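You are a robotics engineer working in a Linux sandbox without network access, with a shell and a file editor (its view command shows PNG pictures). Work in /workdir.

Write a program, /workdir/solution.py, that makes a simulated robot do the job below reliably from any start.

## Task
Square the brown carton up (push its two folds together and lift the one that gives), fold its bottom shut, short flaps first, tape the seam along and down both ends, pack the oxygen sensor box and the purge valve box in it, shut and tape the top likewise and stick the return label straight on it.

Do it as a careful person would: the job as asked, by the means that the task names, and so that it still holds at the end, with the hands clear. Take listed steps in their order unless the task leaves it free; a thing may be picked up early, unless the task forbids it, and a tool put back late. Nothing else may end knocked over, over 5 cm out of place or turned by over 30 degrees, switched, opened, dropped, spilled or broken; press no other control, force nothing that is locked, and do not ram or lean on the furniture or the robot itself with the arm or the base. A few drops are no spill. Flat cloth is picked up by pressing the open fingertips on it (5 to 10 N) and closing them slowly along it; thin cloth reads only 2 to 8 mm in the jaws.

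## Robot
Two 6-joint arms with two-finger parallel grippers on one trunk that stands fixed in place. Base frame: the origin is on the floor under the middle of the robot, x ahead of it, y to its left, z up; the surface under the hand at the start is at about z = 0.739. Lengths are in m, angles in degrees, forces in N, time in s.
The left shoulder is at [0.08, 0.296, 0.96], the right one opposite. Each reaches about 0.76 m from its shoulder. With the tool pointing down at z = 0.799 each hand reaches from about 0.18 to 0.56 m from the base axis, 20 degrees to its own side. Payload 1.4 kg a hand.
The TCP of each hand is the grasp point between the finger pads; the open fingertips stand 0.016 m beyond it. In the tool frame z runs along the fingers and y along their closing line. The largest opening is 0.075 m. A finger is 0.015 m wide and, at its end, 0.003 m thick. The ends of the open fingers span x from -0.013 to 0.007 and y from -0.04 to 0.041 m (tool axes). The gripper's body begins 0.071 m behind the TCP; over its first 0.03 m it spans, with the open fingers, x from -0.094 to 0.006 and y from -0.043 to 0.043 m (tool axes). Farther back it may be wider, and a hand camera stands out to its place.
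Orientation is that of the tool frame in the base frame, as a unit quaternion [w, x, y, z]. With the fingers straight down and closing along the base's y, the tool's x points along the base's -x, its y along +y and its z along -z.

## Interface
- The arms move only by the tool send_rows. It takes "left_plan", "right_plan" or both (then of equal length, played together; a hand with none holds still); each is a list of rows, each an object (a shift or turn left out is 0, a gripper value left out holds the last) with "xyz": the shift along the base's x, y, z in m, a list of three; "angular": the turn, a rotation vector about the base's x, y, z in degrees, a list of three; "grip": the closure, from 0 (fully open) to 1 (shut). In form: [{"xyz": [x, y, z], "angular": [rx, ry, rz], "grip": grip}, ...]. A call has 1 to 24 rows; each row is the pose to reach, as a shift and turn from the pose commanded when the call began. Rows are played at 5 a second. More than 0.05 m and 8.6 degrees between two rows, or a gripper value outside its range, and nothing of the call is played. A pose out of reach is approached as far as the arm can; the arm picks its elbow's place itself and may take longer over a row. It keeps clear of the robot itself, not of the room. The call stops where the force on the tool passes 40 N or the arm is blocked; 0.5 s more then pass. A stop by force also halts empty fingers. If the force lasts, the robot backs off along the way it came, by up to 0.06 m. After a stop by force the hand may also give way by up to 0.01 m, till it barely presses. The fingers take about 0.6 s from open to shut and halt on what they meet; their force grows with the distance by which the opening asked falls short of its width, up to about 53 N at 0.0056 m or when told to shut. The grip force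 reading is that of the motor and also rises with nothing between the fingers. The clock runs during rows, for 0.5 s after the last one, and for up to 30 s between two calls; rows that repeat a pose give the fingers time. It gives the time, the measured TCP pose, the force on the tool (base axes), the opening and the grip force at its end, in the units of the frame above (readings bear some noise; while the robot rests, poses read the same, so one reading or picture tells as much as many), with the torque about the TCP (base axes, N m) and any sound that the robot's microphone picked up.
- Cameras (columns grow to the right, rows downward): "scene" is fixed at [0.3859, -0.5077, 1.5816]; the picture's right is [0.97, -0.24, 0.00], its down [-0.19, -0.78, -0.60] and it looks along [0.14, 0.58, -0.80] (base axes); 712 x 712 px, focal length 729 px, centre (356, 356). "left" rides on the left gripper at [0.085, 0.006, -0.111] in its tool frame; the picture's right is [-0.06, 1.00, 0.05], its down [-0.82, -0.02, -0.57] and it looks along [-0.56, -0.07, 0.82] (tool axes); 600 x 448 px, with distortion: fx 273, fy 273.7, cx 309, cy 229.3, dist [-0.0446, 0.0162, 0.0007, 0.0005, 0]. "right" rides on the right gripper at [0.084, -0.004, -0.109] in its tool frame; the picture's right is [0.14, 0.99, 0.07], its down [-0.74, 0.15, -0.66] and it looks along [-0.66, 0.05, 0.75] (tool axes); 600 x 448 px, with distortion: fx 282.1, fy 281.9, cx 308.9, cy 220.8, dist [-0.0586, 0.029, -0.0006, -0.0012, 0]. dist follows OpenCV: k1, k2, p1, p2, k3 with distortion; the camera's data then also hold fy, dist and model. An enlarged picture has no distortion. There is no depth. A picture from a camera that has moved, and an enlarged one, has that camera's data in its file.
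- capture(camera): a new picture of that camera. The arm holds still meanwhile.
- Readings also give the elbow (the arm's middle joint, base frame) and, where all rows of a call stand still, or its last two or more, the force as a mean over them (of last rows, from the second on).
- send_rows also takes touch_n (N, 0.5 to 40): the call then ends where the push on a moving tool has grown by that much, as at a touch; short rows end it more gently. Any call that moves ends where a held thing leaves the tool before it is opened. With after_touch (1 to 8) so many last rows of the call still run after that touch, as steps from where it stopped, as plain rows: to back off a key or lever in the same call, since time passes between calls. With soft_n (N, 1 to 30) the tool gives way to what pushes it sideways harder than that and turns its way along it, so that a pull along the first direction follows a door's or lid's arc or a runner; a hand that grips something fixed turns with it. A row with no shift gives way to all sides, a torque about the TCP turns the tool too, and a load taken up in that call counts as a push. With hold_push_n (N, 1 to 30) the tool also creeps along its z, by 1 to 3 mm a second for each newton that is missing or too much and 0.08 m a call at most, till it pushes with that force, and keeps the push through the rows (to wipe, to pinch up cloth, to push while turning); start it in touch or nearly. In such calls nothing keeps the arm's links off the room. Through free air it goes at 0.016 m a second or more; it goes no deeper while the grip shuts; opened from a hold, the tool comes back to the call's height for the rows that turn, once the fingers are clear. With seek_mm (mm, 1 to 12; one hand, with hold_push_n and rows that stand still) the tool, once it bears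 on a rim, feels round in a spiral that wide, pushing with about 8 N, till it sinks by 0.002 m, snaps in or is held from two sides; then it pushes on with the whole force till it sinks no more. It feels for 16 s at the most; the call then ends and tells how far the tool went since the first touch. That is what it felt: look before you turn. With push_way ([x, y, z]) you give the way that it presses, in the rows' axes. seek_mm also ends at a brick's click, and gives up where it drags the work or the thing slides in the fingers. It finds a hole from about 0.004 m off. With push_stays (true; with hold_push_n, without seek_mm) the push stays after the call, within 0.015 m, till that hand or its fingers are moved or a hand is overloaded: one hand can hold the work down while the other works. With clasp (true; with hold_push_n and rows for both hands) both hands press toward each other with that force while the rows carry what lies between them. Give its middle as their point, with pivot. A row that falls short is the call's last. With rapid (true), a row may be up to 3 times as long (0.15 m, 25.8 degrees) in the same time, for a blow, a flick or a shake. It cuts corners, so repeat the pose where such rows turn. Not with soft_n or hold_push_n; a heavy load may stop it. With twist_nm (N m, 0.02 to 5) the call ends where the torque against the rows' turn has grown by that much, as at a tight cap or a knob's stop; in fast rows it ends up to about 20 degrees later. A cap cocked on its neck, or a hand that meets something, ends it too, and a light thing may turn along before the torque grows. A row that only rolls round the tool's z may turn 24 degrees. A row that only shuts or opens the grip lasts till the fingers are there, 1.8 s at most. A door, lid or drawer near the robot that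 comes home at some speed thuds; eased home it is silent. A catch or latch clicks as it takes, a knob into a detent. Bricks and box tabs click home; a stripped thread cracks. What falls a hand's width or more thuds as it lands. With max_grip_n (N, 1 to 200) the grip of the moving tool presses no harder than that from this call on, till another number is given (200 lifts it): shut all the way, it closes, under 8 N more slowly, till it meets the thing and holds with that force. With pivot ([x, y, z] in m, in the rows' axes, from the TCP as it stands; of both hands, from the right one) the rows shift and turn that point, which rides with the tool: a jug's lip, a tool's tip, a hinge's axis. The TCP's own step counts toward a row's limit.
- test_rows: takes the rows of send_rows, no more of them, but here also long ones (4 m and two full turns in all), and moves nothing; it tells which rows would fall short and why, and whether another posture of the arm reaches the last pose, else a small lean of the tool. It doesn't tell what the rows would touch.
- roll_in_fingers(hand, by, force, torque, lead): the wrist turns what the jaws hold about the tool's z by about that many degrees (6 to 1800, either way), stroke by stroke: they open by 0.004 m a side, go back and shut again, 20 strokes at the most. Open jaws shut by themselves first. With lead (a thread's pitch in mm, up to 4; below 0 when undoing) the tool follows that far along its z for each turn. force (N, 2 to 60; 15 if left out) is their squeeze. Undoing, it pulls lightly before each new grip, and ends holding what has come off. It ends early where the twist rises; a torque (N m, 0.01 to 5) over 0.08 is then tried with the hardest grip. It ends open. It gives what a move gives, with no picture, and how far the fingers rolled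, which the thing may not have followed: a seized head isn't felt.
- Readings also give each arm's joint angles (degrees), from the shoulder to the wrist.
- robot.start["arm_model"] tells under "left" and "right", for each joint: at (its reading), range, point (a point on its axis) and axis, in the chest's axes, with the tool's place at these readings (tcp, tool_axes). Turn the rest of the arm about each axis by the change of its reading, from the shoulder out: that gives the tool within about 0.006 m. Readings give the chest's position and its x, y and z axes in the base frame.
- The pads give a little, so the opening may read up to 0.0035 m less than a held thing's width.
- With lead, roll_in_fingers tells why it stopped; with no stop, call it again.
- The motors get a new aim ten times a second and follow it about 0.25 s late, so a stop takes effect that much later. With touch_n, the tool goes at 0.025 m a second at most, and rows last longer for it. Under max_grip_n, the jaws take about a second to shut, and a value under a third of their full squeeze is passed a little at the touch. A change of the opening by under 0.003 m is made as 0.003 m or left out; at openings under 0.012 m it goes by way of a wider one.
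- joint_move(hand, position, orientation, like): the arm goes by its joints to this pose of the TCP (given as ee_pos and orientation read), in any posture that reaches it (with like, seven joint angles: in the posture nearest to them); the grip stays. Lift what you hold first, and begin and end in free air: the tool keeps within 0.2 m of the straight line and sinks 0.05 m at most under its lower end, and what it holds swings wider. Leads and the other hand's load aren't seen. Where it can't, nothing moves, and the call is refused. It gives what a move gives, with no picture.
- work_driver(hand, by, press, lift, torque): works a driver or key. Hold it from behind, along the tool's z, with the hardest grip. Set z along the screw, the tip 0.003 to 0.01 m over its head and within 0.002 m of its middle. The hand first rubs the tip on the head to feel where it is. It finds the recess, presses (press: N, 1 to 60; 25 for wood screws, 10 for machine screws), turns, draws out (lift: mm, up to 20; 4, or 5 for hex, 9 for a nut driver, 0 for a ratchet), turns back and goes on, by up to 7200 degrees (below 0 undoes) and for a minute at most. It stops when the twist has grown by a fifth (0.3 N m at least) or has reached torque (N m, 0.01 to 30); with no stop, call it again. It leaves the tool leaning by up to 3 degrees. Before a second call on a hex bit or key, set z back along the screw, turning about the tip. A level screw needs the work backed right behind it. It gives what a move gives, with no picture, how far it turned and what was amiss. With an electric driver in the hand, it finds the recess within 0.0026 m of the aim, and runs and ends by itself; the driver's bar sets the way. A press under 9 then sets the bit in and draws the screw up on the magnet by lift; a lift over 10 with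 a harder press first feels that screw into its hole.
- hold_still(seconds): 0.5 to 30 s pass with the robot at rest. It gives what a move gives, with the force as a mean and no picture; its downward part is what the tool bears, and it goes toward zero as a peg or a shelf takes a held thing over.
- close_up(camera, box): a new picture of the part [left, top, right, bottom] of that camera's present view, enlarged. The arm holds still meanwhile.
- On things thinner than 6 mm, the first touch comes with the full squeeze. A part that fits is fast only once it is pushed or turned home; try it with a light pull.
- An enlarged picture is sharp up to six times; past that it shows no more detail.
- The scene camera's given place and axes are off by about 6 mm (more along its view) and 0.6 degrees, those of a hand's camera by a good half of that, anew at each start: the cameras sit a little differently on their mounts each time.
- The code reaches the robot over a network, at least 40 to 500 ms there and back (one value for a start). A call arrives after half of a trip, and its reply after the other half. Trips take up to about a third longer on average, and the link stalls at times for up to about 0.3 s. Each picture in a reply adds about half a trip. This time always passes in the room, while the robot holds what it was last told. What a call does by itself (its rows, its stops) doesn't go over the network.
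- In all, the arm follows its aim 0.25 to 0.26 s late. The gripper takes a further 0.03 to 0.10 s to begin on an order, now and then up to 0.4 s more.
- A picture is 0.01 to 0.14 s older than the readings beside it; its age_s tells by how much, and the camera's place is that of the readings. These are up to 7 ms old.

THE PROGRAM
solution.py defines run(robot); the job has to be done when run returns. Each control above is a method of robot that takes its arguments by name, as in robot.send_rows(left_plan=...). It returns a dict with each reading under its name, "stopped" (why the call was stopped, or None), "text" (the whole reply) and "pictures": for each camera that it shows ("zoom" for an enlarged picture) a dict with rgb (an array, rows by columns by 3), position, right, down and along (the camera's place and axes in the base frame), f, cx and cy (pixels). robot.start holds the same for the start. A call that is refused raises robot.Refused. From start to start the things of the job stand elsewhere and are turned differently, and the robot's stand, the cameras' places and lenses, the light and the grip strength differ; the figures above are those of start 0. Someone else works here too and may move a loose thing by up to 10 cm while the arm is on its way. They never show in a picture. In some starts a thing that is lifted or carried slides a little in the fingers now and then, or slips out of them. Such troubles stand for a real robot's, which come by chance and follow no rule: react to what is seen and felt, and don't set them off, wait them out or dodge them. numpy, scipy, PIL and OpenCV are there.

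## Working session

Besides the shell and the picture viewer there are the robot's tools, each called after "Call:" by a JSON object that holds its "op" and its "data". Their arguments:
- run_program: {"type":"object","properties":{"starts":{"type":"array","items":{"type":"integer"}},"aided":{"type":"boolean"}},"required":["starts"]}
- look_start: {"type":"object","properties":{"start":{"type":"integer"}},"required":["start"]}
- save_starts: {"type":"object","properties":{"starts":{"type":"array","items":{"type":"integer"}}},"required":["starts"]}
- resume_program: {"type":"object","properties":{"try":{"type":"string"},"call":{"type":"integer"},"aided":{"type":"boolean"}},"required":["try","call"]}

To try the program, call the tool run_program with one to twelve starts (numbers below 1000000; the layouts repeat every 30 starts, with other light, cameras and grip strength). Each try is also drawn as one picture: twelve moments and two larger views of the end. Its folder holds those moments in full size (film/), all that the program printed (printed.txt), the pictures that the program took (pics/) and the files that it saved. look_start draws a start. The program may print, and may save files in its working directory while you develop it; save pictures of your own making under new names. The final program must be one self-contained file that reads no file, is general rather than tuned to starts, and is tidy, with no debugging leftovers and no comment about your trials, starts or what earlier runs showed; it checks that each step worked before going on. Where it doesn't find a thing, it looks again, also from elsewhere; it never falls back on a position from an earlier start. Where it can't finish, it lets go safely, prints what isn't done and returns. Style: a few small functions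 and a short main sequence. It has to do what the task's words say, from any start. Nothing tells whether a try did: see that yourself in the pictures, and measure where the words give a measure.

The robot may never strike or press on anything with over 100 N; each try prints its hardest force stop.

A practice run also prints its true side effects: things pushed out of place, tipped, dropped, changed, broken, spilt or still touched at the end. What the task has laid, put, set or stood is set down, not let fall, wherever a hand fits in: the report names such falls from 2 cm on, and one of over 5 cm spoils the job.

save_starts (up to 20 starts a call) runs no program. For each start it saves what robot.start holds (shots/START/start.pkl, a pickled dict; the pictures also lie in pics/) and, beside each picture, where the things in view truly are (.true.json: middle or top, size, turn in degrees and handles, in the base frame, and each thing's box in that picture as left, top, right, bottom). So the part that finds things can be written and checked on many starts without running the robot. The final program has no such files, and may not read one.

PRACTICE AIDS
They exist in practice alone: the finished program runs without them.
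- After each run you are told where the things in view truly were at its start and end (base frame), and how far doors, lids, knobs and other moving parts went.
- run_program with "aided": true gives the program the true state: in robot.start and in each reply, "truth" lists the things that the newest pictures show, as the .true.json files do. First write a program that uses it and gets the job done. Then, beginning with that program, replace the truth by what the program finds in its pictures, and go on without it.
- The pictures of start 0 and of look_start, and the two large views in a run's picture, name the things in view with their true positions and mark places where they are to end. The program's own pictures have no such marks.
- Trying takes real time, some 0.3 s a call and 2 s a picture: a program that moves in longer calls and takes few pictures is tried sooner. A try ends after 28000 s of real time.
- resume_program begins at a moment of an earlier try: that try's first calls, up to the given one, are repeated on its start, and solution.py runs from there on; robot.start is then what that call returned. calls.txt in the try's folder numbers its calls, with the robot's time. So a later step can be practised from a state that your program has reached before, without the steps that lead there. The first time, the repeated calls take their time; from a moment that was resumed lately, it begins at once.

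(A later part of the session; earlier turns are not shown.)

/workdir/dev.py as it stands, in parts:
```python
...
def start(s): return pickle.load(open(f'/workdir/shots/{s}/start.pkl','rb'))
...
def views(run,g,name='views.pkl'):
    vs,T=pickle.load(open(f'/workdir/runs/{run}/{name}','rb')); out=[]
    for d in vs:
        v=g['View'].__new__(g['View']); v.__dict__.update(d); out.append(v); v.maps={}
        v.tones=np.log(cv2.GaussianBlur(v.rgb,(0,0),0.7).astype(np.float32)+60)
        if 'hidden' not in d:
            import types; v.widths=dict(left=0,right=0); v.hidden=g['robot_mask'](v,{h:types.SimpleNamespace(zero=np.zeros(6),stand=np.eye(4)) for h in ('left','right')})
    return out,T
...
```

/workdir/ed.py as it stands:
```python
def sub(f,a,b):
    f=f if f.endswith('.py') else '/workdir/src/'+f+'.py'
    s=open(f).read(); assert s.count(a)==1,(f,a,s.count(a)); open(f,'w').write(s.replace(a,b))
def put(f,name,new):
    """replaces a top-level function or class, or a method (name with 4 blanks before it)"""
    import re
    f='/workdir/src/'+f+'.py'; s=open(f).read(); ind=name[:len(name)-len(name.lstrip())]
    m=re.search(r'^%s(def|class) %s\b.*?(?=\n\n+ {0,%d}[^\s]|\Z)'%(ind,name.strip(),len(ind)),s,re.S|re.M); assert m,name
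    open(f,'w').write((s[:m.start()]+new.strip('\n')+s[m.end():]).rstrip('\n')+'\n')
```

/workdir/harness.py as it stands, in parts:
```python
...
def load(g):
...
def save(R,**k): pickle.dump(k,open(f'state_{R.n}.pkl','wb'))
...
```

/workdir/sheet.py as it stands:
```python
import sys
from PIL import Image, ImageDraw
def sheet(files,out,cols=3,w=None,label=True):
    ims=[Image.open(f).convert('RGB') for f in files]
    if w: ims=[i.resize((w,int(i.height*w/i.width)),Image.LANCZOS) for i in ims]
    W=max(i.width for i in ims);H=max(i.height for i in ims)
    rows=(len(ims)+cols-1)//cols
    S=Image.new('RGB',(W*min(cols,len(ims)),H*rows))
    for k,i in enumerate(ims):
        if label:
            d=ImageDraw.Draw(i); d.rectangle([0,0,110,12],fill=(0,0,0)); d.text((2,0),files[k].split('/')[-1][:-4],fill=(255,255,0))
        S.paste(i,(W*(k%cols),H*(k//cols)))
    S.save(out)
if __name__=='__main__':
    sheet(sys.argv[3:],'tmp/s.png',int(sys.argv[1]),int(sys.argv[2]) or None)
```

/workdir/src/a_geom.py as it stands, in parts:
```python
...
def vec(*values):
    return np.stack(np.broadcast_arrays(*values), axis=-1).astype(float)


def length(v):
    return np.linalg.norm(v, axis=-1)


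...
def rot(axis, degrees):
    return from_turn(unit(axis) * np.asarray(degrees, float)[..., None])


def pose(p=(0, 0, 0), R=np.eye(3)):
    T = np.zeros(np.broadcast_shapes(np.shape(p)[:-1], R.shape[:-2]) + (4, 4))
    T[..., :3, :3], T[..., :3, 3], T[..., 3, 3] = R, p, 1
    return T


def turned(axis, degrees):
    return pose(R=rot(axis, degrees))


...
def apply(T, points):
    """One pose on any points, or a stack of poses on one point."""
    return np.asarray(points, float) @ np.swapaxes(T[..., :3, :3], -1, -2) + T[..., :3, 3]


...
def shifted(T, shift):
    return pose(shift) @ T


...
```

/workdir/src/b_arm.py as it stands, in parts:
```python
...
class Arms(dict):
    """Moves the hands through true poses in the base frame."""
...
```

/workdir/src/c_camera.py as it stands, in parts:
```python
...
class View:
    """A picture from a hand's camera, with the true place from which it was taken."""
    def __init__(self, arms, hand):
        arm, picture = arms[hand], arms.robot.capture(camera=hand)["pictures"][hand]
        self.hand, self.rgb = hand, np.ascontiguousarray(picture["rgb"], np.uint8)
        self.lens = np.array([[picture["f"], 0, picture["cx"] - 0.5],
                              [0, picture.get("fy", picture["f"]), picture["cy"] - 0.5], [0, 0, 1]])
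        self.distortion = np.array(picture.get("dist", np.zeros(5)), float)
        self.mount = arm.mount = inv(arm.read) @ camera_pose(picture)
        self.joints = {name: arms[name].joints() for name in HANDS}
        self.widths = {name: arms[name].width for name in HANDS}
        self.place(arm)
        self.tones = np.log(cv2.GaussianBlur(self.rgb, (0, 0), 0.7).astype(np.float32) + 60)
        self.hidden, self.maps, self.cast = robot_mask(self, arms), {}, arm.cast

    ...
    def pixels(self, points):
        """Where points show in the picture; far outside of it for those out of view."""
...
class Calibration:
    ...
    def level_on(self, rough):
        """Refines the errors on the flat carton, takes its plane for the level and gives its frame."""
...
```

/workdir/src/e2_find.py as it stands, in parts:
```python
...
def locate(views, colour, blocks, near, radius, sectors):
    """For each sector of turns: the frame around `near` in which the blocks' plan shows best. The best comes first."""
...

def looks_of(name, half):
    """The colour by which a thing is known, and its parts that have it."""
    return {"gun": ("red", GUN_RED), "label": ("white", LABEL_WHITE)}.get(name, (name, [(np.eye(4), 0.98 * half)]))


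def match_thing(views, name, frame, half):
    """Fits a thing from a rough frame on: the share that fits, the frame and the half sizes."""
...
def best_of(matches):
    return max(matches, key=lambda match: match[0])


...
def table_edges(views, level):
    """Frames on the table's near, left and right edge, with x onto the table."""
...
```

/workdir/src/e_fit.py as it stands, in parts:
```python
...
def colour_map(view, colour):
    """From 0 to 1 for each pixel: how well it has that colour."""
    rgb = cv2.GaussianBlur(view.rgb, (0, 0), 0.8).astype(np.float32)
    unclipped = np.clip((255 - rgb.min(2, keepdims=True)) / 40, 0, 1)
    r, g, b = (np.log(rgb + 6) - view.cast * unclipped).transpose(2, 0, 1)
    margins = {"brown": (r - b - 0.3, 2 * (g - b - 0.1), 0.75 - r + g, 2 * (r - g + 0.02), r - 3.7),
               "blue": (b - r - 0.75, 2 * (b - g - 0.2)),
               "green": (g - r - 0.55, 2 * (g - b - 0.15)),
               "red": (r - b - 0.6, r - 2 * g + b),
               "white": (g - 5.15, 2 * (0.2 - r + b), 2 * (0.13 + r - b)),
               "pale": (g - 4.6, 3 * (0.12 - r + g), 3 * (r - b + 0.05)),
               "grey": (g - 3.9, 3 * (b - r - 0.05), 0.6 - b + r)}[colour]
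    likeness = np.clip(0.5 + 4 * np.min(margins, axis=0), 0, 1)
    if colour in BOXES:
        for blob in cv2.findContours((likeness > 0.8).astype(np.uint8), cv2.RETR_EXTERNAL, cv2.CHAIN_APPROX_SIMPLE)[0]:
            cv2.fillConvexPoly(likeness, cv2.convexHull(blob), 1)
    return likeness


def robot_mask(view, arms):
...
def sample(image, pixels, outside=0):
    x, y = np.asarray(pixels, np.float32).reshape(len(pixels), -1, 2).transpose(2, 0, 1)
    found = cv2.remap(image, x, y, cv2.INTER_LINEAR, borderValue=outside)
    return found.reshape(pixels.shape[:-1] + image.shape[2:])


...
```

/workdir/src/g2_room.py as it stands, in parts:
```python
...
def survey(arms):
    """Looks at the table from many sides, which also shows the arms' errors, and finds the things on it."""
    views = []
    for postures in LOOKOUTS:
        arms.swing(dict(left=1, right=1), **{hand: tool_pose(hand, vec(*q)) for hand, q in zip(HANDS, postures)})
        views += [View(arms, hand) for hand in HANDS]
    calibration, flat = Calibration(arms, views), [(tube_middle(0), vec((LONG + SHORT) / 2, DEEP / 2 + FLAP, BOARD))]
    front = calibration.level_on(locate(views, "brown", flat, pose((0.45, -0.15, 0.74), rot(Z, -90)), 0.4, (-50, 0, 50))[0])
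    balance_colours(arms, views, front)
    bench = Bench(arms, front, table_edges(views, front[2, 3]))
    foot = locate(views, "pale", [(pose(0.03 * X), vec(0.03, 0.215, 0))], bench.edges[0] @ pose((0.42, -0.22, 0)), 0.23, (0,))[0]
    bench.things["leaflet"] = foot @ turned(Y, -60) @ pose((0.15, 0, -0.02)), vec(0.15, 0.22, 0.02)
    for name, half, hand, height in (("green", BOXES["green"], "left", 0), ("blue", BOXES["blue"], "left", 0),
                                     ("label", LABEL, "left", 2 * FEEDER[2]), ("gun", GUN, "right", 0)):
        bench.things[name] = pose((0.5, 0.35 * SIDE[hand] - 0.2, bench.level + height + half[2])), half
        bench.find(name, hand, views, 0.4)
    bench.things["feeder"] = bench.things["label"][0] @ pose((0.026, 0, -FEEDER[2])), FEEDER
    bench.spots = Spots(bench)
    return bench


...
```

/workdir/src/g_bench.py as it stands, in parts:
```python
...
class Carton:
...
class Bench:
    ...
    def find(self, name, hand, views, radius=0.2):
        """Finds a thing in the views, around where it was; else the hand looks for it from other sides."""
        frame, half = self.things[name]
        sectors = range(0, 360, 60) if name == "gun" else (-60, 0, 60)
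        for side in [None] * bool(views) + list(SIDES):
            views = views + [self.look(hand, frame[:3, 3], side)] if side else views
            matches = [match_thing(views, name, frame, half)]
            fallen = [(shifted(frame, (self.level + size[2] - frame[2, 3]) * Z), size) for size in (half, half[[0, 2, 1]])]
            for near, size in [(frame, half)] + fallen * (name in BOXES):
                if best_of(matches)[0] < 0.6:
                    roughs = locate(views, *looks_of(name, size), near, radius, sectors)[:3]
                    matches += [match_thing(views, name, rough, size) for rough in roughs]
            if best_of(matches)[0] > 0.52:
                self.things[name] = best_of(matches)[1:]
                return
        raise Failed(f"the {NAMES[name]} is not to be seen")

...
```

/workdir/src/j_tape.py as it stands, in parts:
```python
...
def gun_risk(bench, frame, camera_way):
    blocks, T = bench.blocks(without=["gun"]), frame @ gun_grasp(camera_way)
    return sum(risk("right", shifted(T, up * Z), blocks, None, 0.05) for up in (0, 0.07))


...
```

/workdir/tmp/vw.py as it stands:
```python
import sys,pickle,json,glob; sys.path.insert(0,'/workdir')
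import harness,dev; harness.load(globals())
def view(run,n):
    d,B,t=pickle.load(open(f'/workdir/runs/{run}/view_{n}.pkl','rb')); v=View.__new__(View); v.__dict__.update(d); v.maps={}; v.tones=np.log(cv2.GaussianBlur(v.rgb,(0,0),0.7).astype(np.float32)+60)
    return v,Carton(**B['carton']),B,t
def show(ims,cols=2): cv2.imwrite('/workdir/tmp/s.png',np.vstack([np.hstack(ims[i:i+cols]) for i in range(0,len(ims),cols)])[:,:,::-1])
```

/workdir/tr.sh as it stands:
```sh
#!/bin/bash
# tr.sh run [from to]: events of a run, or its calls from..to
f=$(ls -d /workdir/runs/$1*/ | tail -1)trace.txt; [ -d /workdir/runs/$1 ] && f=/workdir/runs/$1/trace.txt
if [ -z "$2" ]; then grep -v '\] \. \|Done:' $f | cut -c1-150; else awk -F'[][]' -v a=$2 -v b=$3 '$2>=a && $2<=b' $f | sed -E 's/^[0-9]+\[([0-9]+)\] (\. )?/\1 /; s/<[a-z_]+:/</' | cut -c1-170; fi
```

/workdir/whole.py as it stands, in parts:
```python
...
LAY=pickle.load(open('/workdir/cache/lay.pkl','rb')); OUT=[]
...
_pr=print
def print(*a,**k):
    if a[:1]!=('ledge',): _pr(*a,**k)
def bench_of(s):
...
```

View /workdir/tmp/s.png

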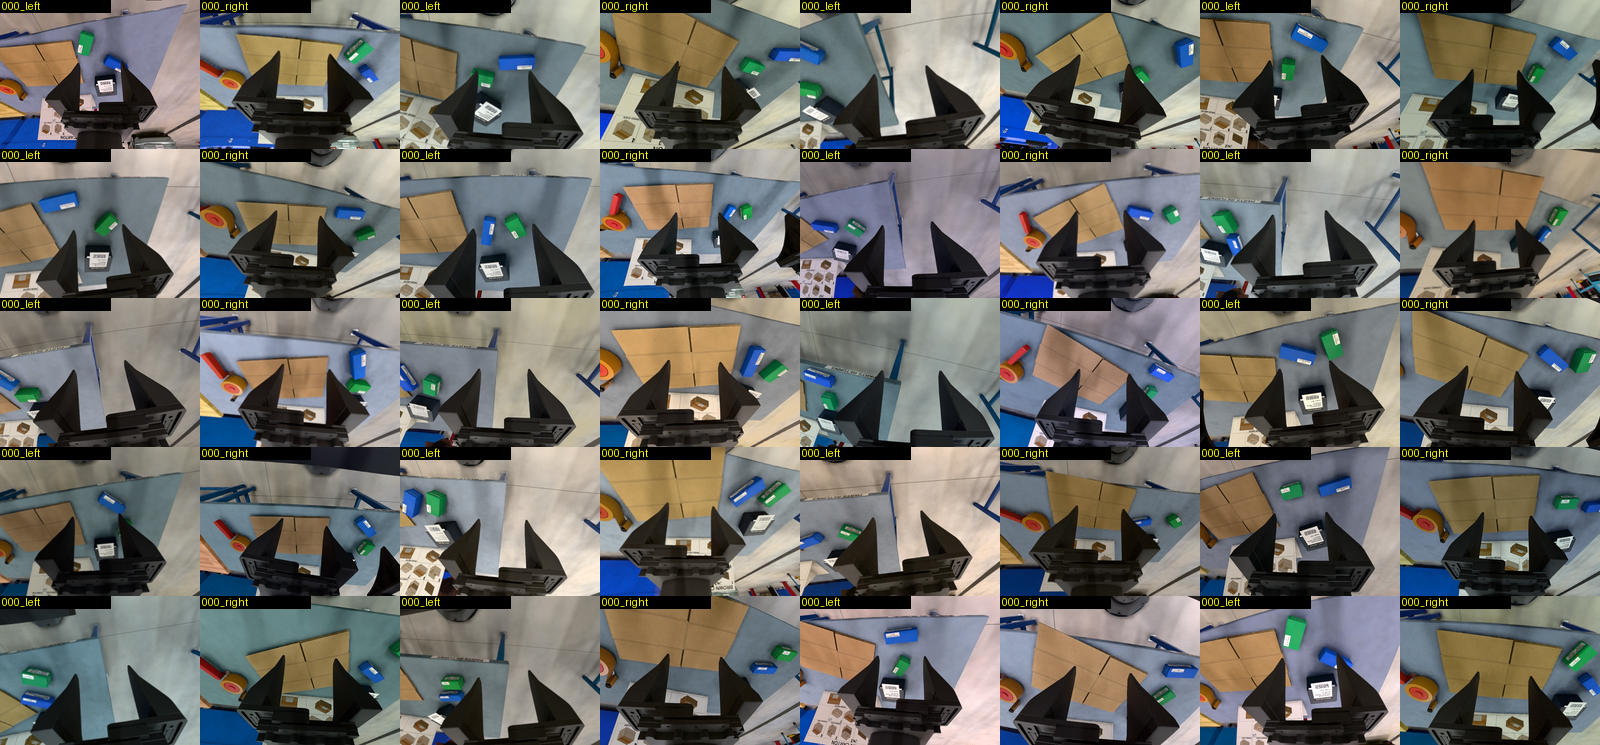

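```bash
cd /workdir && cat > tmp/col.py <<'E'
exec(open('/workdir/tmp/vw.py').read())
import os
rows={}
for s in sorted(map(int,os.listdir('/workdir/shots'))):
  st=pickle.load(open(f'/workdir/shots/{s}/start.pkl','rb')); T={}
  for c in ('left','right','scene'):
    T.update({t['name']:t for t in json.load(open(f'/workdir/shots/{s}/pics/000_{c}.true.json'))['things']})
  class R: start=st; capture=staticmethod(lambda camera:st)
  A=Arms(R)
  for h in HANDS:
    v=View(A,h)
    def col(P,sel=None,n=12):
        px=v.pixels(P).reshape(-1,2); ok=sample(v.hidden,px,1)==0; c=sample(cv2.GaussianBlur(v.rgb,(0,0),0.8),px)[ok].astype(float); c=c[c.max(1)>60]
        if len(c)<max(n,0.3*len(px)): return None
        c=np.log(c+6)
        if sel is not None: k=c@sel; c=c[k>=np.quantile(k,0.6)]
        return np.median(c,0)
    def top(name,sh=0.4):
        t=T[name]; return apply(pose(t['centre'],rot(Z,t['yaw'])),vec(*np.mgrid[-sh:sh:9j,-sh:sh:9j],0.5)*t['size'])
    c=col(np.concatenate([top(n) for n in T if 'flap' in n and 'size' in T[n]]+[top('brown carton')]))
    if c is None: continue
    cast=c-np.log((168,136,95)); key=f'{s}{h[0]}'
    def note(name,c,cast=cast):
        if c is not None:
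            r,g,b=c-cast*np.clip((261-np.exp(c.min()))/40,0,1)
            for k,x in (('g',g),('r-g',r-g),('g-b',g-b),('r-b',r-b)): rows.setdefault((name,k),[]).append((round(x,2),key))
    note('rawbrown',c,0*cast)
    for name,full,sel in (('label','return label',(1,1,1)),('blue','oxygen sensor box',(-1,0,1)),('green','purge valve box',(-1,1,0))):
        if full in T: note(name,col(top(full),np.array(sel)))
    if 'red tape gun' in T: t=T['red tape gun']; note('red',col(apply(pose(t['centre'],rot(Z,t['yaw'])),vec(*np.mgrid[0.015:0.06:9j,-0.01:0.03:9j],0.026)),vec(1,-2,1)))
    b=T['brown carton']; note('table',col(apply(pose(b['centre']),vec(*np.mgrid[-0.05:0.1:9j,0.16:0.3:9j],0))))
    if 'leaflet' in T: t=T['leaflet']; note('leaflet',col(vec(*t['centre'])+vec(*np.mgrid[-0.06:-0.04:3j,-0.15:0.15:19j],-0.085),vec(1,1,1)))
for k,v in rows.items():
    v.sort(); f=lambda a:' '.join(f'{x}@{s}' for x,s in a); print(k,len(v),f(v[:3]),'..',v[len(v)//2][0],'..',f(v[-3:]))
E
python3 tmp/col.py
```

```text
Traceback (most recent call last):
  File "/workdir/tmp/col.py", line 20, in <module>
    c=col(np.concatenate([top(n) for n in T if 'flap' in n and 'size' in T[n]]+[top('brown carton')]))
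                                                                                ~~~^^^^^^^^^^^^^^^^
  File "/workdir/tmp/col.py", line 19, in top
    t=T[name]; return apply(pose(t['centre'],rot(Z,t['yaw'])),vec(*np.mgrid[-sh:sh:9j,-sh:sh:9j],0.5)*t['size'])
      ~^^^^^^
KeyError: 'brown carton'
```

```bash
cd /workdir && sed -i "s/if 'flap' in n and 'size' in T\[n\]\]+\[top('brown carton')\]/if 'brown' in n and 'centre' in T[n]]/; s/  class R: start=st/  if 'brown carton' not in T: continue\n  class R: start=st/" tmp/col.py && python3 tmp/col.py
```

```text
Traceback (most recent call last):
  File "/workdir/tmp/col.py", line 21, in <module>
    c=col(np.concatenate([top(n) for n in T if 'brown' in n and 'centre' in T[n]]))
                          ~~~^^^
  File "/workdir/tmp/col.py", line 20, in top
    t=T[name]; return apply(pose(t['centre'],rot(Z,t['yaw'])),vec(*np.mgrid[-sh:sh:9j,-sh:sh:9j],0.5)*t['size'])
                                                   ~^^^^^^^
KeyError: 'yaw'
```

```bash
cd /workdir && python3 - <<'E'
from ed import *
sub('tmp/col.py',"c=col(np.concatenate([top(n) for n in T if 'brown' in n and 'centre' in T[n]]))","b=T['brown carton']; c=col(apply(pose(b['centre'],rot(Z,b['yaw'])),vec(*np.mgrid[-0.08:0.26:0.02, -0.11:0.12:0.02], 0)))")
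E
python3 tmp/col.py
```

```text
('rawbrown', 'g') 59 4.53@43l 4.57@17l 4.6@17r .. 4.8 .. 5.06@10r 5.07@0r 5.13@18r
('rawbrown', 'r-g') 59 0.1@47l 0.13@15l 0.14@11l .. 0.22 .. 0.32@0l 0.32@30l 0.33@12l
('rawbrown', 'g-b') 59 0.16@37l 0.17@41r 0.26@6l .. 0.4 .. 0.56@45r 0.57@60r 0.64@9r
('rawbrown', 'r-b') 59 0.34@37l 0.41@41r 0.42@11l .. 0.64 .. 0.78@45r 0.78@8r 0.9@9r
('label', 'g') 23 5.1@4r 5.32@44r 5.36@3r .. 5.49 .. 5.65@33r 5.66@43l 5.69@17l
('label', 'r-g') 23 -0.05@12l -0.05@4r -0.04@16l .. 0.0 .. 0.03@35l 0.03@3r 0.08@37l
('label', 'g-b') 23 -0.16@60r -0.12@33r -0.1@13l .. -0.02 .. 0.06@43l 0.07@0l 0.11@37l
('label', 'r-b') 23 -0.18@60r -0.13@33r -0.11@12l .. -0.03 .. 0.05@3l 0.06@43l 0.18@37l
('blue', 'g') 57 3.94@47l 4.44@30l 4.46@0l .. 4.65 .. 4.97@8r 5.03@18r 5.12@38r
('blue', 'r-g') 57 -1.5@12l -1.49@33l -1.42@36r .. -0.96 .. -0.12@38r -0.08@8r -0.02@37l
('blue', 'g-b') 57 -1.01@9r -0.96@30l -0.96@47l .. -0.71 .. -0.12@48r -0.06@38r -0.03@37l
('blue', 'r-b') 57 -2.29@33l -2.27@12l -2.27@33r .. -1.7 .. -0.27@48r -0.18@38r -0.05@37l
('green', 'g') 53 4.5@15r 4.54@5r 4.57@13r .. 5.04 .. 5.18@31r 5.18@46l 5.21@60r
('green', 'r-g') 53 -2.31@7r -1.9@5r -1.81@12l .. -1.34 .. -0.14@38r -0.14@8r -0.06@4r
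('green', 'g-b') 53 -0.16@8r -0.05@4r -0.03@38r .. 0.52 .. 0.76@6l 0.79@18l 0.83@36r
('green', 'r-b') 53 -1.8@7r -1.27@5r -1.25@30l .. -0.7 .. -0.17@38r -0.15@15r -0.11@4r
('table', 'g') 55 4.46@30r 4.51@47l 4.53@10r .. 4.8 .. 5.01@46l 5.02@12l 5.03@12r
('table', 'r-g') 55 -0.41@47r -0.36@31r -0.35@47l .. -0.16 .. -0.06@44r -0.05@11r -0.04@37l
('table', 'g-b') 55 -0.4@30r -0.38@60r -0.37@47l .. -0.11 .. 0.06@19r 0.07@38r 0.08@11l
('table', 'r-b') 55 -0.72@47l -0.67@47r -0.58@10r .. -0.29 .. -0.13@18l -0.13@35l -0.06@37l
('leaflet', 'g') 1 5.25@1r .. 5.25 .. 5.25@1r
('leaflet', 'r-g') 1 0.06@1r .. 0.06 .. 0.06@1r
('leaflet', 'g-b') 1 0.01@1r .. 0.01 .. 0.01@1r
('leaflet', 'r-b') 1 0.06@1r .. 0.06 .. 0.06@1r
('red', 'g') 1 4.12@10r .. 4.12 .. 4.12@10r
('red', 'r-g') 1 1.18@10r .. 1.18 .. 1.18@10r
('red', 'g-b') 1 0.0@10r .. 0.0 .. 0.0@10r
('red', 'r-b') 1 1.18@10r .. 1.18 .. 1.18@10r
```

```bash
cd /workdir && cat > tmp/col2.py <<'E'
exec(open('/workdir/tmp/vw.py').read())
import os
def surveys():
    runs={}
    for f in sorted(glob.glob('/workdir/runs/1*/step_0.pkl')):
        d=os.path.dirname(f)
        if os.path.exists(d+'/views.pkl'): runs[int(d.split('start')[1])]=d
    for s,d in sorted(runs.items()):
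        vs=[]
        for x in pickle.load(open(d+'/views.pkl','rb'))[0]:
            v=View.__new__(View); v.__dict__.update(x); v.maps={}; v.tones=np.log(cv2.GaussianBlur(v.rgb,(0,0),0.7).astype(np.float32)+60); vs.append(v)
        yield s,vs,pickle.load(open(d+'/step_0.pkl','rb'))[1]
if __name__=='__main__':
  for s,vs,B in surveys():
    front=Carton(**B['carton']).front(); out=f'{s:2d}'
    ring=np.array([(x,y,0) for x in np.arange(-0.14,0.33,0.03) for y in (-0.16,0.16)]+[(x,y,0) for y in np.arange(-0.14,0.15,0.03) for x in (-0.15,0.32)])
    sets=dict(table=apply(front,ring),leaf=apply(B['things']['leaflet'][0],vec(*np.mgrid[-0.14:-0.1:0.02,-0.2:0.2:0.02],0.02)),label=apply(B['things']['label'][0],vec(*np.mgrid[-0.05:0.03:0.01,-0.034:0.035:0.068],0)),
       floor=apply(B['edges'][0],vec(-0.02,np.linspace(-0.6,0.4,30),0)),red=apply(B['things']['gun'][0],vec(np.linspace(-0.14,-0.04,9),-0.0175,0.015)))
    for h in HANDS:
      for k,P in sets.items():
        c=np.concatenate([np.log(sample(v.rgb,at)[sample(v.hidden,at,1)==0]+6.)-v.cast for v in vs if v.hand==h for at in [v.pixels(P)]])
        r,g,b=c.T; out+=f' {k[:2]} '+('%.1f %d %d'%(np.median(g),100*np.median(r-g),100*np.median(r-b)) if len(c) else '-')
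      out+=' |'
    print(out)
E
python3 tmp/col2.py
```

```text
 0 ta 4.9 -10 -13 le 5.1 0 10 la 5.4 -1 3 fl 4.9 -1 11 re 4.4 80 82 | ta 4.9 -12 -21 le 5.1 -1 4 la 5.4 -7 -9 fl 5.0 -3 6 re 4.2 101 107 |
 1 ta 4.9 -5 -20 le 5.2 5 6 la 5.6 3 1 fl 4.9 5 5 re 4.6 66 69 | ta 4.9 -7 -23 le 5.2 4 5 la 5.7 0 -3 fl 5.1 6 8 re 4.2 109 131 |
 2 ta 4.9 -12 -24 le 5.2 0 5 la 5.5 -4 -3 fl 5.2 1 3 re 4.5 84 77 | ta 4.9 -11 -26 le 5.3 0 3 la 5.5 -2 -3 fl 5.2 1 3 re 4.3 113 113 |
 3 ta 4.9 -7 -16 le 5.1 2 8 la 5.4 0 1 fl 4.9 4 14 re 4.3 82 80 | ta 4.8 -4 -17 le 5.1 4 7 la 5.4 3 1 fl 4.9 5 11 re 4.4 86 97 |
 4 ta 4.9 -8 -15 le 5.2 4 10 la 5.5 0 1 fl 5.0 4 11 re 4.4 95 111 | ta 4.9 -4 -12 le 5.2 5 11 la 5.4 0 0 fl 5.0 6 14 re 4.3 98 130 |
 5 ta 4.8 -11 -20 le 5.2 1 6 la 5.6 0 0 fl 5.0 2 13 re 4.4 88 104 | ta 4.9 -12 -17 le 5.2 0 8 la 5.5 -2 0 fl 5.0 2 15 re 4.2 111 128 |
 6 ta 4.8 -9 -6 le 5.1 2 14 la 5.4 3 13 fl 4.9 2 13 re 4.3 97 114 | ta 4.8 -11 -10 le 5.2 0 11 la 5.5 0 5 fl 5.0 1 12 re 4.2 109 131 |
 7 ta 4.8 -8 -12 le 5.2 1 11 la 5.4 0 4 fl 5.1 4 13 re 4.5 67 77 | ta 4.8 -7 -24 le 5.3 1 1 la 5.4 0 -6 fl 5.0 7 6 re 4.4 100 152 |
 8 ta 4.9 -8 -20 le 5.3 3 6 la 5.6 0 0 fl 5.0 5 10 re - | ta 4.9 -7 -31 le 5.3 3 -1 la 5.6 0 -9 fl 5.1 6 4 re 4.2 119 129 |
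 9 ta 5.0 -16 -28 le 5.1 0 0 la 5.5 -2 -7 fl 5.0 7 2 re 4.2 112 102 | ta 5.0 -14 -36 le 5.2 0 -6 la 5.6 -2 -15 fl 4.9 8 -2 re 4.1 125 145 |
10 ta 4.8 -8 -15 le 5.1 4 8 la 5.6 1 1 fl 5.1 4 4 re 4.7 46 39 | ta 4.8 -9 -29 le 5.2 4 -2 la 5.5 -3 -17 fl 5.1 5 -3 re 4.2 110 105 |
11 ta 4.9 -4 -14 le 5.2 5 15 la 5.5 5 12 fl 4.7 7 16 re - | ta 4.9 -5 -24 le 5.3 5 8 la 5.5 3 6 fl 4.8 7 9 re 4.3 105 145 |
12 ta 5.0 -21 -33 le 5.1 -2 -1 la 5.5 -5 -9 fl 5.0 0 -1 re 4.3 91 92 | ta 5.0 -20 -24 le 5.2 -2 4 la 5.5 -5 -2 fl 5.0 0 7 re 4.3 106 108 |
13 ta 4.9 -11 -28 le 5.1 3 0 la 5.5 1 -5 fl 4.9 3 5 re 4.4 89 102 | ta 5.0 -12 -20 le 5.2 2 5 la 5.5 -6 -6 fl 4.8 3 11 re 4.3 104 115 |
14 ta 4.8 -11 -22 le 5.2 1 1 la 5.5 0 -3 fl 5.0 3 0 re 4.3 99 104 | ta 4.8 -10 -18 le 5.2 2 4 la 5.5 1 0 fl 5.0 6 7 re 4.1 112 120 |
15 ta 4.7 -5 -12 le 5.0 7 11 la 5.4 5 4 fl 4.9 11 17 re 4.5 71 93 | ta 4.8 -9 -13 le 5.2 5 10 la 5.4 1 2 fl 4.9 9 16 re 4.3 108 131 |
16 ta 4.8 -10 -34 le 5.1 0 0 la 5.5 -2 -8 fl 5.1 1 0 re 4.3 93 87 | ta 4.8 -10 -23 le 5.2 0 7 la 5.6 -3 0 fl 5.1 1 7 re 4.2 108 114 |
17 ta 4.9 -5 -18 le 5.3 4 10 la 5.6 1 2 fl 5.3 4 8 re 4.3 101 104 | ta 5.0 -5 -16 le 5.3 4 10 la 5.6 0 4 fl 5.3 4 10 re 4.2 115 120 |
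18 ta 5.0 -11 -12 le 5.2 0 11 la 5.5 -6 0 fl 5.1 0 17 re 4.4 79 71 | ta 5.0 -10 -19 le 5.2 0 5 la 5.3 -4 -9 fl 5.2 0 11 re 4.2 100 95 |
19 ta 4.9 -9 -23 le 5.3 1 3 la 5.6 0 -1 fl 5.1 7 10 re 4.4 105 111 | ta 4.9 -10 -14 le 5.3 0 10 la 5.6 -2 3 fl 5.2 7 17 re 4.2 120 108 |
```

```bash
cd /workdir && python3 sheet.py 3 480 shots/47/pics/000_{left,right,scene}.png && python3 - <<'E'
from PIL import Image
import numpy as np
im=Image.open('/workdir/tmp/s.png'); im.crop((0,0,1440,400)).save('/workdir/tmp/s.png')
E
```

```text
(no output)
```

View /workdir/tmp/s.png

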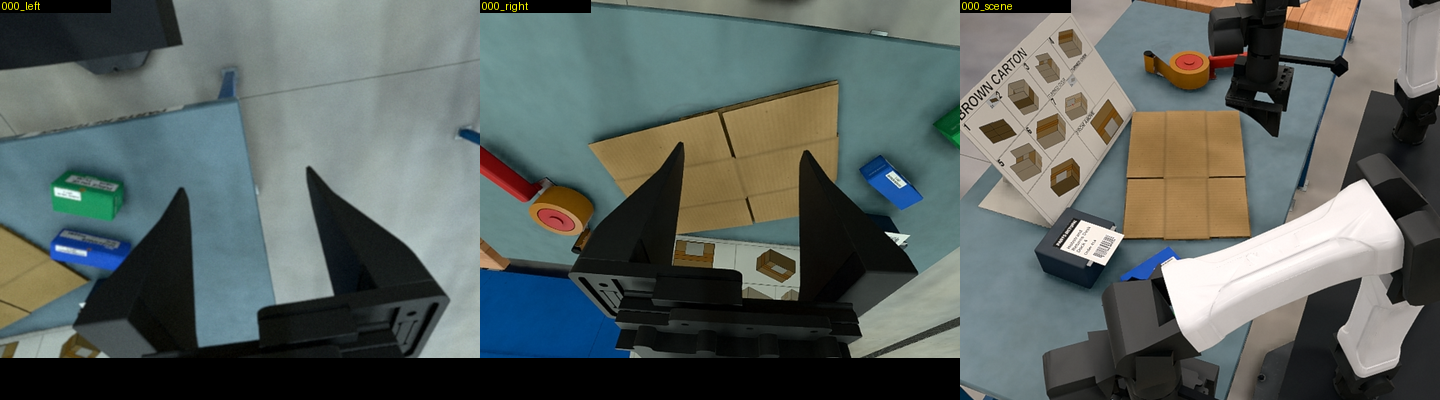

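```bash
cd /workdir && cat > tmp/col3.py <<'E'
__name__='t'; exec(open('/workdir/tmp/col2.py').read())
import os
worst={}
for s,vs,B in surveys():
    if s%2!=int(sys.argv[1]): continue
    level=B['level']; base=[v.cast for v in vs]
    for name,d in (('0',(0,0,0)),('+',(0.06,0,-0.06)),('-',(-0.06,0,0.06)),('dark',(0.15,)*3),('lit',(-0.15,)*3)):
        for v,c in zip(vs,base): v.cast=c+np.float32(d); v.maps={}
        E=table_edges(vs,level)
        foot=locate(vs,"pale",[(pose(0.03*X),vec(0.03,0.215,0))],E[0]@pose((0.42,-0.22,0)),0.23,(0,))[0]@turned(Y,-60)@pose((0.15,0,-0.02))
        near=pose((0.5,0.15,level+2*FEEDER[2])); m=best_of([match_thing(vs,'label',r,LABEL) for r in locate(vs,'white',LABEL_WHITE,near,0.4,(-60,0,60))])
        errs=dict(edge=max(abs((inv(a)@b)[0,3]) for a,b in zip(E,B['edges'])),leaf=length((foot-B['things']['leaflet'][0])[:3,3]),label=length((m[1]-B['things']['label'][0])[:3,3]),miss=(1-m[0])/10)
        for k,e in errs.items(): worst.setdefault(k,[]).append((round(1000*e),s,name))
for k,v in worst.items(): print(k,sorted(v)[::-1][:6])
E
export OMP_NUM_THREADS=1 OPENBLAS_NUM_THREADS=1
python3 - <<'E'
from ed import *
sub('e_fit',"""2 * (0.2 - r + b), 2 * (0.13 + r - b)),""","""2 * (0.28 - r + b), 2 * (0.13 + r - b) + g - 5.15),""")
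sub('e_fit',"""3 * (0.12 - r + g), 3 * (r - b + 0.05)),""","""3 * (0.135 - r + g), 1.5 * (r - b + 0.07)),""")
sub('e_fit',"""3 * (b - r - 0.05), 0.6 - b + r)""","""b - r - 0.05, 1 - b + r)""")
E
time (python3 tmp/col3.py 0 > tmp/w1.txt 2>&1 & python3 tmp/col3.py 1 > tmp/w2.txt 2>&1; wait); cat tmp/w1.txt tmp/w2.txt
```

```text
edge [(332, 10, '+'), (299, 2, '+'), (296, 14, '+'), (238, 16, '+'), (222, 12, '+'), (47, 6, '-')]
leaf [(233, 4, '-'), (206, 12, '+'), (191, 6, '-'), (173, 18, '-'), (159, 0, '-'), (120, 10, '+')]
label [(1, 10, 'lit'), (1, 10, 'dark'), (1, 10, '0'), (1, 10, '-'), (1, 10, '+'), (0, 18, 'lit')]
miss [(11, 10, 'lit'), (10, 8, 'lit'), (9, 18, 'lit'), (9, 10, '+'), (8, 10, 'dark'), (8, 10, '0')]
edge [(338, 1, '+'), (315, 9, '+'), (235, 13, '+'), (5, 11, '+'), (5, 9, '-'), (5, 7, '+')]
leaf [(186, 11, '-'), (172, 3, '-'), (149, 9, '+'), (110, 15, '-'), (30, 17, '+'), (22, 1, '-')]
label [(0, 19, 'lit'), (0, 19, 'dark'), (0, 19, '0'), (0, 19, '-'), (0, 19, '+'), (0, 17, 'lit')]
miss [(24, 15, 'dark'), (17, 15, '0'), (17, 15, '-'), (17, 15, '+'), (16, 15, 'lit'), (13, 11, 'lit')]
real	1m51.741s
user	3m28.275s
sys	0m2.940s
```

```bash
cd /workdir && export OMP_NUM_THREADS=1 OPENBLAS_NUM_THREADS=1
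python3 - <<'E'
from ed import *
sub('e_fit',"""(g - 4.6, 3 * (0.135 - r + g), 1.5 * (r - b + 0.07)),""","""(g - 4.6, 2 * (0.37 - r + b), 3 * (r - b - view.table_hue - 0.12)),""")
sub('e_fit',"""(g - 3.9, b - r - 0.05, 1 - b + r)""","""(g - 3.9, 3 * (0.14 + view.table_hue - r + b), 0.4 + r - b - view.table_hue)""")
sub('c_camera',"self.hidden, self.maps, self.cast = robot_mask(self, arms), {}, arm.cast","self.hidden, self.maps, self.cast, self.table_hue = robot_mask(self, arms), {}, arm.cast, 0.0")
put('e2_find','balance_colours','''
def colour_at(views, points):
    """The logarithms of the red, green and blue that most of these points show."""
    pixels = [(view, view.pixels(points)) for view in views]
    colours = np.concatenate([sample(view.rgb, at)[sample(view.hidden, at, 1) == 0] for view, at in pixels])
    return np.log(np.median(colours, 0) + 6)


def balance_colours(arms, views, front):
    """Sets each camera's colour cast so that the flat carton shows in the same brown in both, and notes the table's hue."""
    grid = vec(*np.mgrid[-0.16:0.35:0.04, -0.17:0.18:0.03], 0)
    beyond = np.max(abs(grid - 0.09 * X) - (0.205, 0.137, 1), -1)
    for hand, arm in arms.items():
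        own = [view for view in views if view.hand == hand]
        arm.cast = (colour_at(own, apply(front, grid[beyond < -0.02])) - np.log((168, 136, 95))).astype(np.float32)
        red, _, blue = colour_at(own, apply(front, grid[beyond > 0.02])) - arm.cast
        for view in own:
            view.cast, view.maps, view.table_hue = arm.cast, {}, float(red - blue)
''')
sub('tmp/col3.py',"base=[v.cast for v in vs]","old=vs[0].cast; balance_colours({h:Arm.__new__(Arm) for h in HANDS},vs,Carton(**B['carton']).front()); base=[(v.cast,v.table_hue) for v in vs]; assert abs(old-vs[0].cast).max()<0.02")
sub('tmp/col3.py',"v.cast=c+np.float32(d);","v.cast=c[0]+np.float32(d); v.table_hue=c[1]-d[0]+d[2];")
sub('tmp/vw.py',"v.__dict__.update(d);","v.table_hue=0.0; v.__dict__.update(d);")
sub('tmp/col2.py',"v.__dict__.update(x);","v.table_hue=0.0; v.__dict__.update(x);")
E
(python3 tmp/col3.py 0 > tmp/w1.txt 2>&1 & python3 tmp/col3.py 1 > tmp/w2.txt 2>&1; wait); cat tmp/w1.txt tmp/w2.txt
```

```text
edge [(5, 6, 'lit'), (5, 6, 'dark'), (5, 6, '0'), (5, 6, '-'), (5, 6, '+'), (4, 18, 'lit')]
leaf [(32, 10, 'lit'), (32, 10, '0'), (32, 10, '-'), (7, 16, 'lit'), (7, 16, 'dark'), (7, 16, '0')]
label [(1, 10, 'lit'), (1, 10, 'dark'), (1, 10, '0'), (1, 10, '-'), (1, 10, '+'), (0, 18, 'lit')]
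miss [(11, 10, 'lit'), (10, 8, 'lit'), (9, 18, 'lit'), (9, 10, '+'), (8, 10, 'dark'), (8, 10, '0')]
edge [(5, 9, 'lit'), (5, 9, 'dark'), (5, 9, '0'), (5, 9, '-'), (5, 9, '+'), (3, 15, 'lit')]
leaf [(11, 1, '+'), (7, 9, 'lit'), (7, 9, 'dark'), (7, 9, '0'), (7, 9, '-'), (7, 9, '+')]
label [(0, 19, 'lit'), (0, 19, 'dark'), (0, 19, '0'), (0, 19, '-'), (0, 19, '+'), (0, 17, 'lit')]
miss [(24, 15, 'dark'), (17, 15, '0'), (17, 15, '-'), (17, 15, '+'), (16, 15, 'lit'), (13, 11, 'lit')]
```

```bash
cd /workdir && python3 - <<'E'
from ed import *
sub('g2_room',"""    front = calibration.level_on(locate(views, "brown", flat, pose((0.45, -0.15, 0.74), rot(Z, -90)), 0.4, (-50, 0, 50))[0])
    balance_colours(arms, views, front)
""","""    rough = locate(views, "brown", flat, pose((0.45, -0.15, 0.74), rot(Z, -90)), 0.4, (-50, 0, 50))[0]
    balance_colours(arms, views, rough)
    front = calibration.level_on(rough)
""")
E
./tr.sh 119_start11 229 233 | cut -c1-140;  ./tr.sh 119_start11 | grep -A8 "left the tool" | cut -c1-100 | head -12; sed -n '/^class Calibration/,$p' src/c_camera.py | tail -22; cat mkstep.py; grep -n "def close_to" -A4 src/a_geom.py; grep -n "def aim" -A5 src/a_geom.py
```

```text
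229 reach_for:214<55 off 2 -3 0, 0 0 0 op 88 fl 90 93 90 94 | -3 3 -7 F -1 1 21 ; -2 0 0 F 0 0 1 
230 take:220<57 off 2 -3 0, 0 0 0 op 88 fl 90 93 90 94 | -3 3 -7 F -1 1 20 ; -2 0 -1 F 0 0 2 gun off 1 -1 0, 0 tilt 0 
231 take_gun:59<175 off 2 -3 0, 0 0 0 op 88 fl 90 93 90 94 | -3 3 -7 F -2 2 21 ; -2 -1 1 F -1 0 -5 gun off 1 -2 1, 0 tilt 0 
232 ! [232] STOPPED stopped in row 7 (right hand): the held thing left the tool; the commanded pose is now the measured one
232 go:142<125 off 7 -8 0, 0 0 0 op 88 fl 83 93 82 94 | 11 -10 15 F 2 -1 3 ; 10 -440 38 F 1 1 0 gun off -96 18 -91, -14 tilt 0 
232 ! Trouble: stopped in row 7 (right hand): the held thing left the tool
233 let_go:36 off 7 -8 0, 0 0 0 op 88 fl 73 93 70 94 | 6 -6 16 F 0 1 2 ; 0 0 0 F 0 -1 0 gun off -96 18 -91, -14 tilt 0 
5[232] ! [232] STOPPED stopped in row 7 (right hand): the held thing left the tool; the commanded po
5[232] ! Trouble: stopped in row 7 (right hand): the held thing left the tool
5[251] found gun 0.88 gun off -1 -1 -1, -1 tilt 0
5[256] seen 0.78 off 1 -2 0, 0 0 0 op 88 fl 54 93 53 94 / 89 fl 90 90 90 90
5[256] ! Trouble: the right hand does not reach that far
5[261] ! clamp r 1mm 11deg
5[262] cost way<withdraw left 0/19  spare -5  3.27
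5[270] seen 0.77 off 1 -2 0, 0 0 0 op 88 fl 54 93 53 94 / 89 fl 90 90 90 90
5[270] ! Trouble: the right hand does not reach that far
5[275] ! clamp r 1mm 10deg

    def level_on(self, rough):
        """Refines the errors on the flat carton, takes its plane for the level and gives its frame."""
        def placed(x):
            return rough @ pose(x[:3], from_turn(x[3:]))

        def shape(x):
            return carton_blocks(placed(x) @ tube_middle(2), 2)

        spread = vec(0.03, 0.03, 0.02, 2, 2, 5)
        x = fit_shape(self.views, shape, np.zeros(6), spread, "brown")[0]
        edges = [find_edges(view, shape(x), "brown", 3, 0.02) for view in self.views]
        x = fit(lambda x: np.r_[self.misses(x[6:]), edge_misses(self.views, edges, shape(x[:6]))],
                np.zeros(30), np.r_[spread, self.SPREAD], (1.5, 0.8, 0.6, 0.6), np.r_[x, self.errors])
        tilted = placed(x[:6])
        level = pose(tilted[:3, 3], rot(Z, heading(tilted[:3, 0])))
        for arm in self.arms.values():
            arm.stand = level @ inv(tilted)
        self.adopt(x[6:])
        for arm in self.arms.values():
            arm.goal = arm.at()
        return level
# mkstep.py run call step [view]: a pseudo run RUNx whose step begins at that call
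import sys,os,pickle,harness
run,n,k=sys.argv[1],int(sys.argv[2]),sys.argv[3]; d=f'/workdir/runs/{run}x'; os.makedirs(d,exist_ok=True)
if not os.path.exists(d+'/log.pkl'): os.symlink(f'/workdir/runs/{run}/log.pkl',d+'/log.pkl')
B=pickle.load(open(f'/workdir/runs/{run}/view_{sys.argv[4] if len(sys.argv)>4 else n}.pkl','rb'))[1]
pickle.dump((n,B,[e for e in harness.readlog(run) if e['n']==n][0]['arms']),open(f'{d}/step_{k}.pkl','wb'))
103:def close_to(T, other, distance, degrees):
104-    gap = difference(T, other)
105-    return length(gap[:3]) < distance and length(gap[3:]) < degrees
106-
107-
113:def aim(fingers, camera_side):
114-    """Tool axes with z along `fingers` and x as near to `camera_side` as that allows."""
115-    y = unit(np.cross(fingers, camera_side))
116-    z = np.broadcast_to(unit(fingers), y.shape)
117-    return np.stack([np.cross(y, z), y, z], axis=-1)
118-
```

```bash
cd /workdir && export OMP_NUM_THREADS=1 OPENBLAS_NUM_THREADS=1; grep -n "def search" -A16 src/a_geom.py; grep -n "homes" src/*.py | cut -c1-120; python3 - <<'E'
from ed import *
sub('c2_shapes',"""GUN_RED = [(pose((-0.0865, -0.0175, 0)), vec(0.064, 0.0095, 0.0147))] \\
    + [(pose((0.037, 0.01, 0.026), rot(Z, angle)), vec(0.0375, 0.01, 0.0005)) for angle in range(0, 180, 30)]
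LABEL_WHITE = [(pose(-0.0105 * X), vec(0.0485, 0.038, 0.0002))]
""","")
put('e2_find','looks_of','''
def looks_of(name, frame, half):
    """The colour by which a thing is known, and its parts that show it when it lies so."""
    if name == "gun":
        hub = [(pose((0.037, 0.01, 0.026 * frame[2, 2]), rot(Z, angle)), vec(0.0375, 0.01, 0.0005)) for angle in range(0, 180, 30)]
        return "red", [(pose((-0.0865, -0.0175, 0)), vec(0.064, 0.0095, 0.0147))] + hub
    if name == "label":
        return "white", [(pose(-0.0105 * X), vec(0.0485, 0.038, 0.0002))]
    return name, [(np.eye(4), 0.98 * half)]
''')
sub('e2_find',"looks_of(name, half)\n    stretch","looks_of(name, frame, half)\n    stretch")
sub('g_bench',"""            fallen = [(shifted(frame, (self.level + size[2] - frame[2, 3]) * Z), size) for size in (half, half[[0, 2, 1]])]
            for near, size in [(frame, half)] + fallen * (name in BOXES):
                if best_of(matches)[0] < 0.6:
                    roughs = locate(views, *looks_of(name, size), near, radius, sectors)[:3]
                    matches += [match_thing(views, name, rough, size) for rough in roughs]
""","""            for near, size in [(frame, half)] + dict(gun=[(frame @ turned(X, 180), half)], label=[]).get(name, fallen):
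                if best_of(matches)[0] < (0.7 if name == "gun" else 0.6):
                    roughs = locate(views, *looks_of(name, near, size), near, radius, sectors)[:3]
                    matches += [match_thing(views, name, rough, size) for rough in roughs]
""")
sub('g_bench',"""        for side in [None] * bool(views)""","""        fallen = [(shifted(frame, (self.level + size[2] - frame[2, 3]) * Z), size) for size in (half, half[[0, 2, 1]])]
        for side in [None] * bool(views)""")
E
cat > tmp/t13.py <<'E'
exec(open('/workdir/tmp/vw.py').read())
import re,os,time
out=[]
for run in sorted(os.listdir('/workdir/runs')):
    if run[:3] not in('125','130'): continue
    for l in open(f'/workdir/runs/{run}/trace.txt'):
        m=re.match(r'\d+\[(\d+)\] found gun',l)
        if m and os.path.exists(f'/workdir/runs/{run}/view_{m[1]}.pkl'):
            v,c,B,t=view(run,m[1]); f=B['things']['gun'][0]; t0=time.time()
            s=[best_of([match_thing([v],'gun',r,GUN) for r in [near]+locate([v],*looks_of('gun',near,GUN),near,0.35,range(0,360,60))[:3]])[0] for near in (f,f@turned(X,180))]
            out.append((round(s[0]-s[1],2),round(s[0],2),round(s[1],2),run,m[1])); dt=time.time()-t0
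print(len(out),sorted(out)[:5],max(o[2] for o in out),sorted(o[1] for o in out)[:8],dt)
E
python3 tmp/t13.py & cat > tmp/t14.py <<'E'
import sys; sys.argv=['x']; __name__='t'
exec(open('/workdir/whole.py').read())
for s in sorted(LAY):
    B=bench_of(s); f=B.things['gun'][0]; _pr(s,f[:2,3].round(2),'%.1f %.1f'%tuple(gun_risk(B,f,w) for w in(-1,1)),end='|')
E
python3 tmp/t14.py; wait
```

```text
132:def search(cost, low, high, count=300, rounds=7):
133-    """The values between two bounds that cost least: tried at random, then ever closer around the best."""
134-    dice, low, high = np.random.default_rng(0), np.array(low, float), np.array(high, float)
135-    tried = dice.uniform(low, high, (2 * count, len(low)))
136-    for k in range(rounds):
137-        best = tried[np.argsort(cost(tried))[:12]]
138-        scatter = dice.normal(size=(count, len(low))) * (high - low) * 0.14 * 0.65 ** k * dice.uniform(0.3, 1, (count, 1))
139-        tried = np.r_[best, np.clip(best[dice.integers(12, size=count)] + scatter, low, high)]
140-    return best[0]
src/g_bench.py:120:        self.carton, self.things, self.homes, self.loads = Carton(front @ tube_middle(2)), {}, {}, {}
src/j_tape.py:56:    bench.homes.setdefault("gun", bench.things["gun"][0])
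src/j_tape.py:87:    if not close_to(bench.things["gun"][0], bench.homes["gun"], 0.015, 8):
src/j_tape.py:88:        move_gun(bench, bench.homes["gun"])
src/j_tape.py:90:    if not close_to(bench.things["gun"][0], bench.homes["gun"], 0.025, 12):
0 [ 0.55 -0.42] 0.0 6.1|1 [ 0.37 -0.58] 0.0 0.0|2 [ 0.47 -0.6 ] 8.0 4.5|3 [ 0.36 -0.65] 0.0 12.9|4 [ 0.56 -0.45] 0.0 26.8|5 [ 0.48 -0.54] 0.0 0.0|6 [ 0.47 -0.58] 0.0 94.2|7 [ 0.56 -0.58] 0.0 67.4|8 [ 0.45 -0.63] 7.5 5.3|9 [ 0.54 -0.61] 0.0 15.9|10 [ 0.43 -0.62] 0.0 5.2|11 [ 0.46 -0.65] 0.0 74.5|12 [ 0.49 -0.51] 0.0 83.3|13 [ 0.57 -0.51] 0.0 9.5|14 [ 0.44 -0.63] 12.8 7.3|15 [ 0.45 -0.58] 0.9 0.2|16 [ 0.5 -0.5] 0.0 0.0|18 [ 0.51 -0.54] 0.0 0.3|58 [(np.float64(0.03), np.float64(0.88), np.float64(0.85), '130_start1', '232'), (np.float64(0.23), np.float64(0.7), np.float64(0.47), '130_start1', '49'), (np.float64(0.29), np.float64(0.76), np.float64(0.47), '125_start1', '48'), (np.float64(0.3), np.float64(0.89), np.float64(0.59), '130_start19', '595'), (np.float64(0.31), np.float64(0.84), np.float64(0.52), '130_start17', '211')] 0.85 [np.float64(0.67), np.float64(0.69), np.float64(0.7), np.float64(0.74), np.float64(0.76), np.float64(0.76), np.float64(0.8), np.float64(0.84)] 0.9997587203979492
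```

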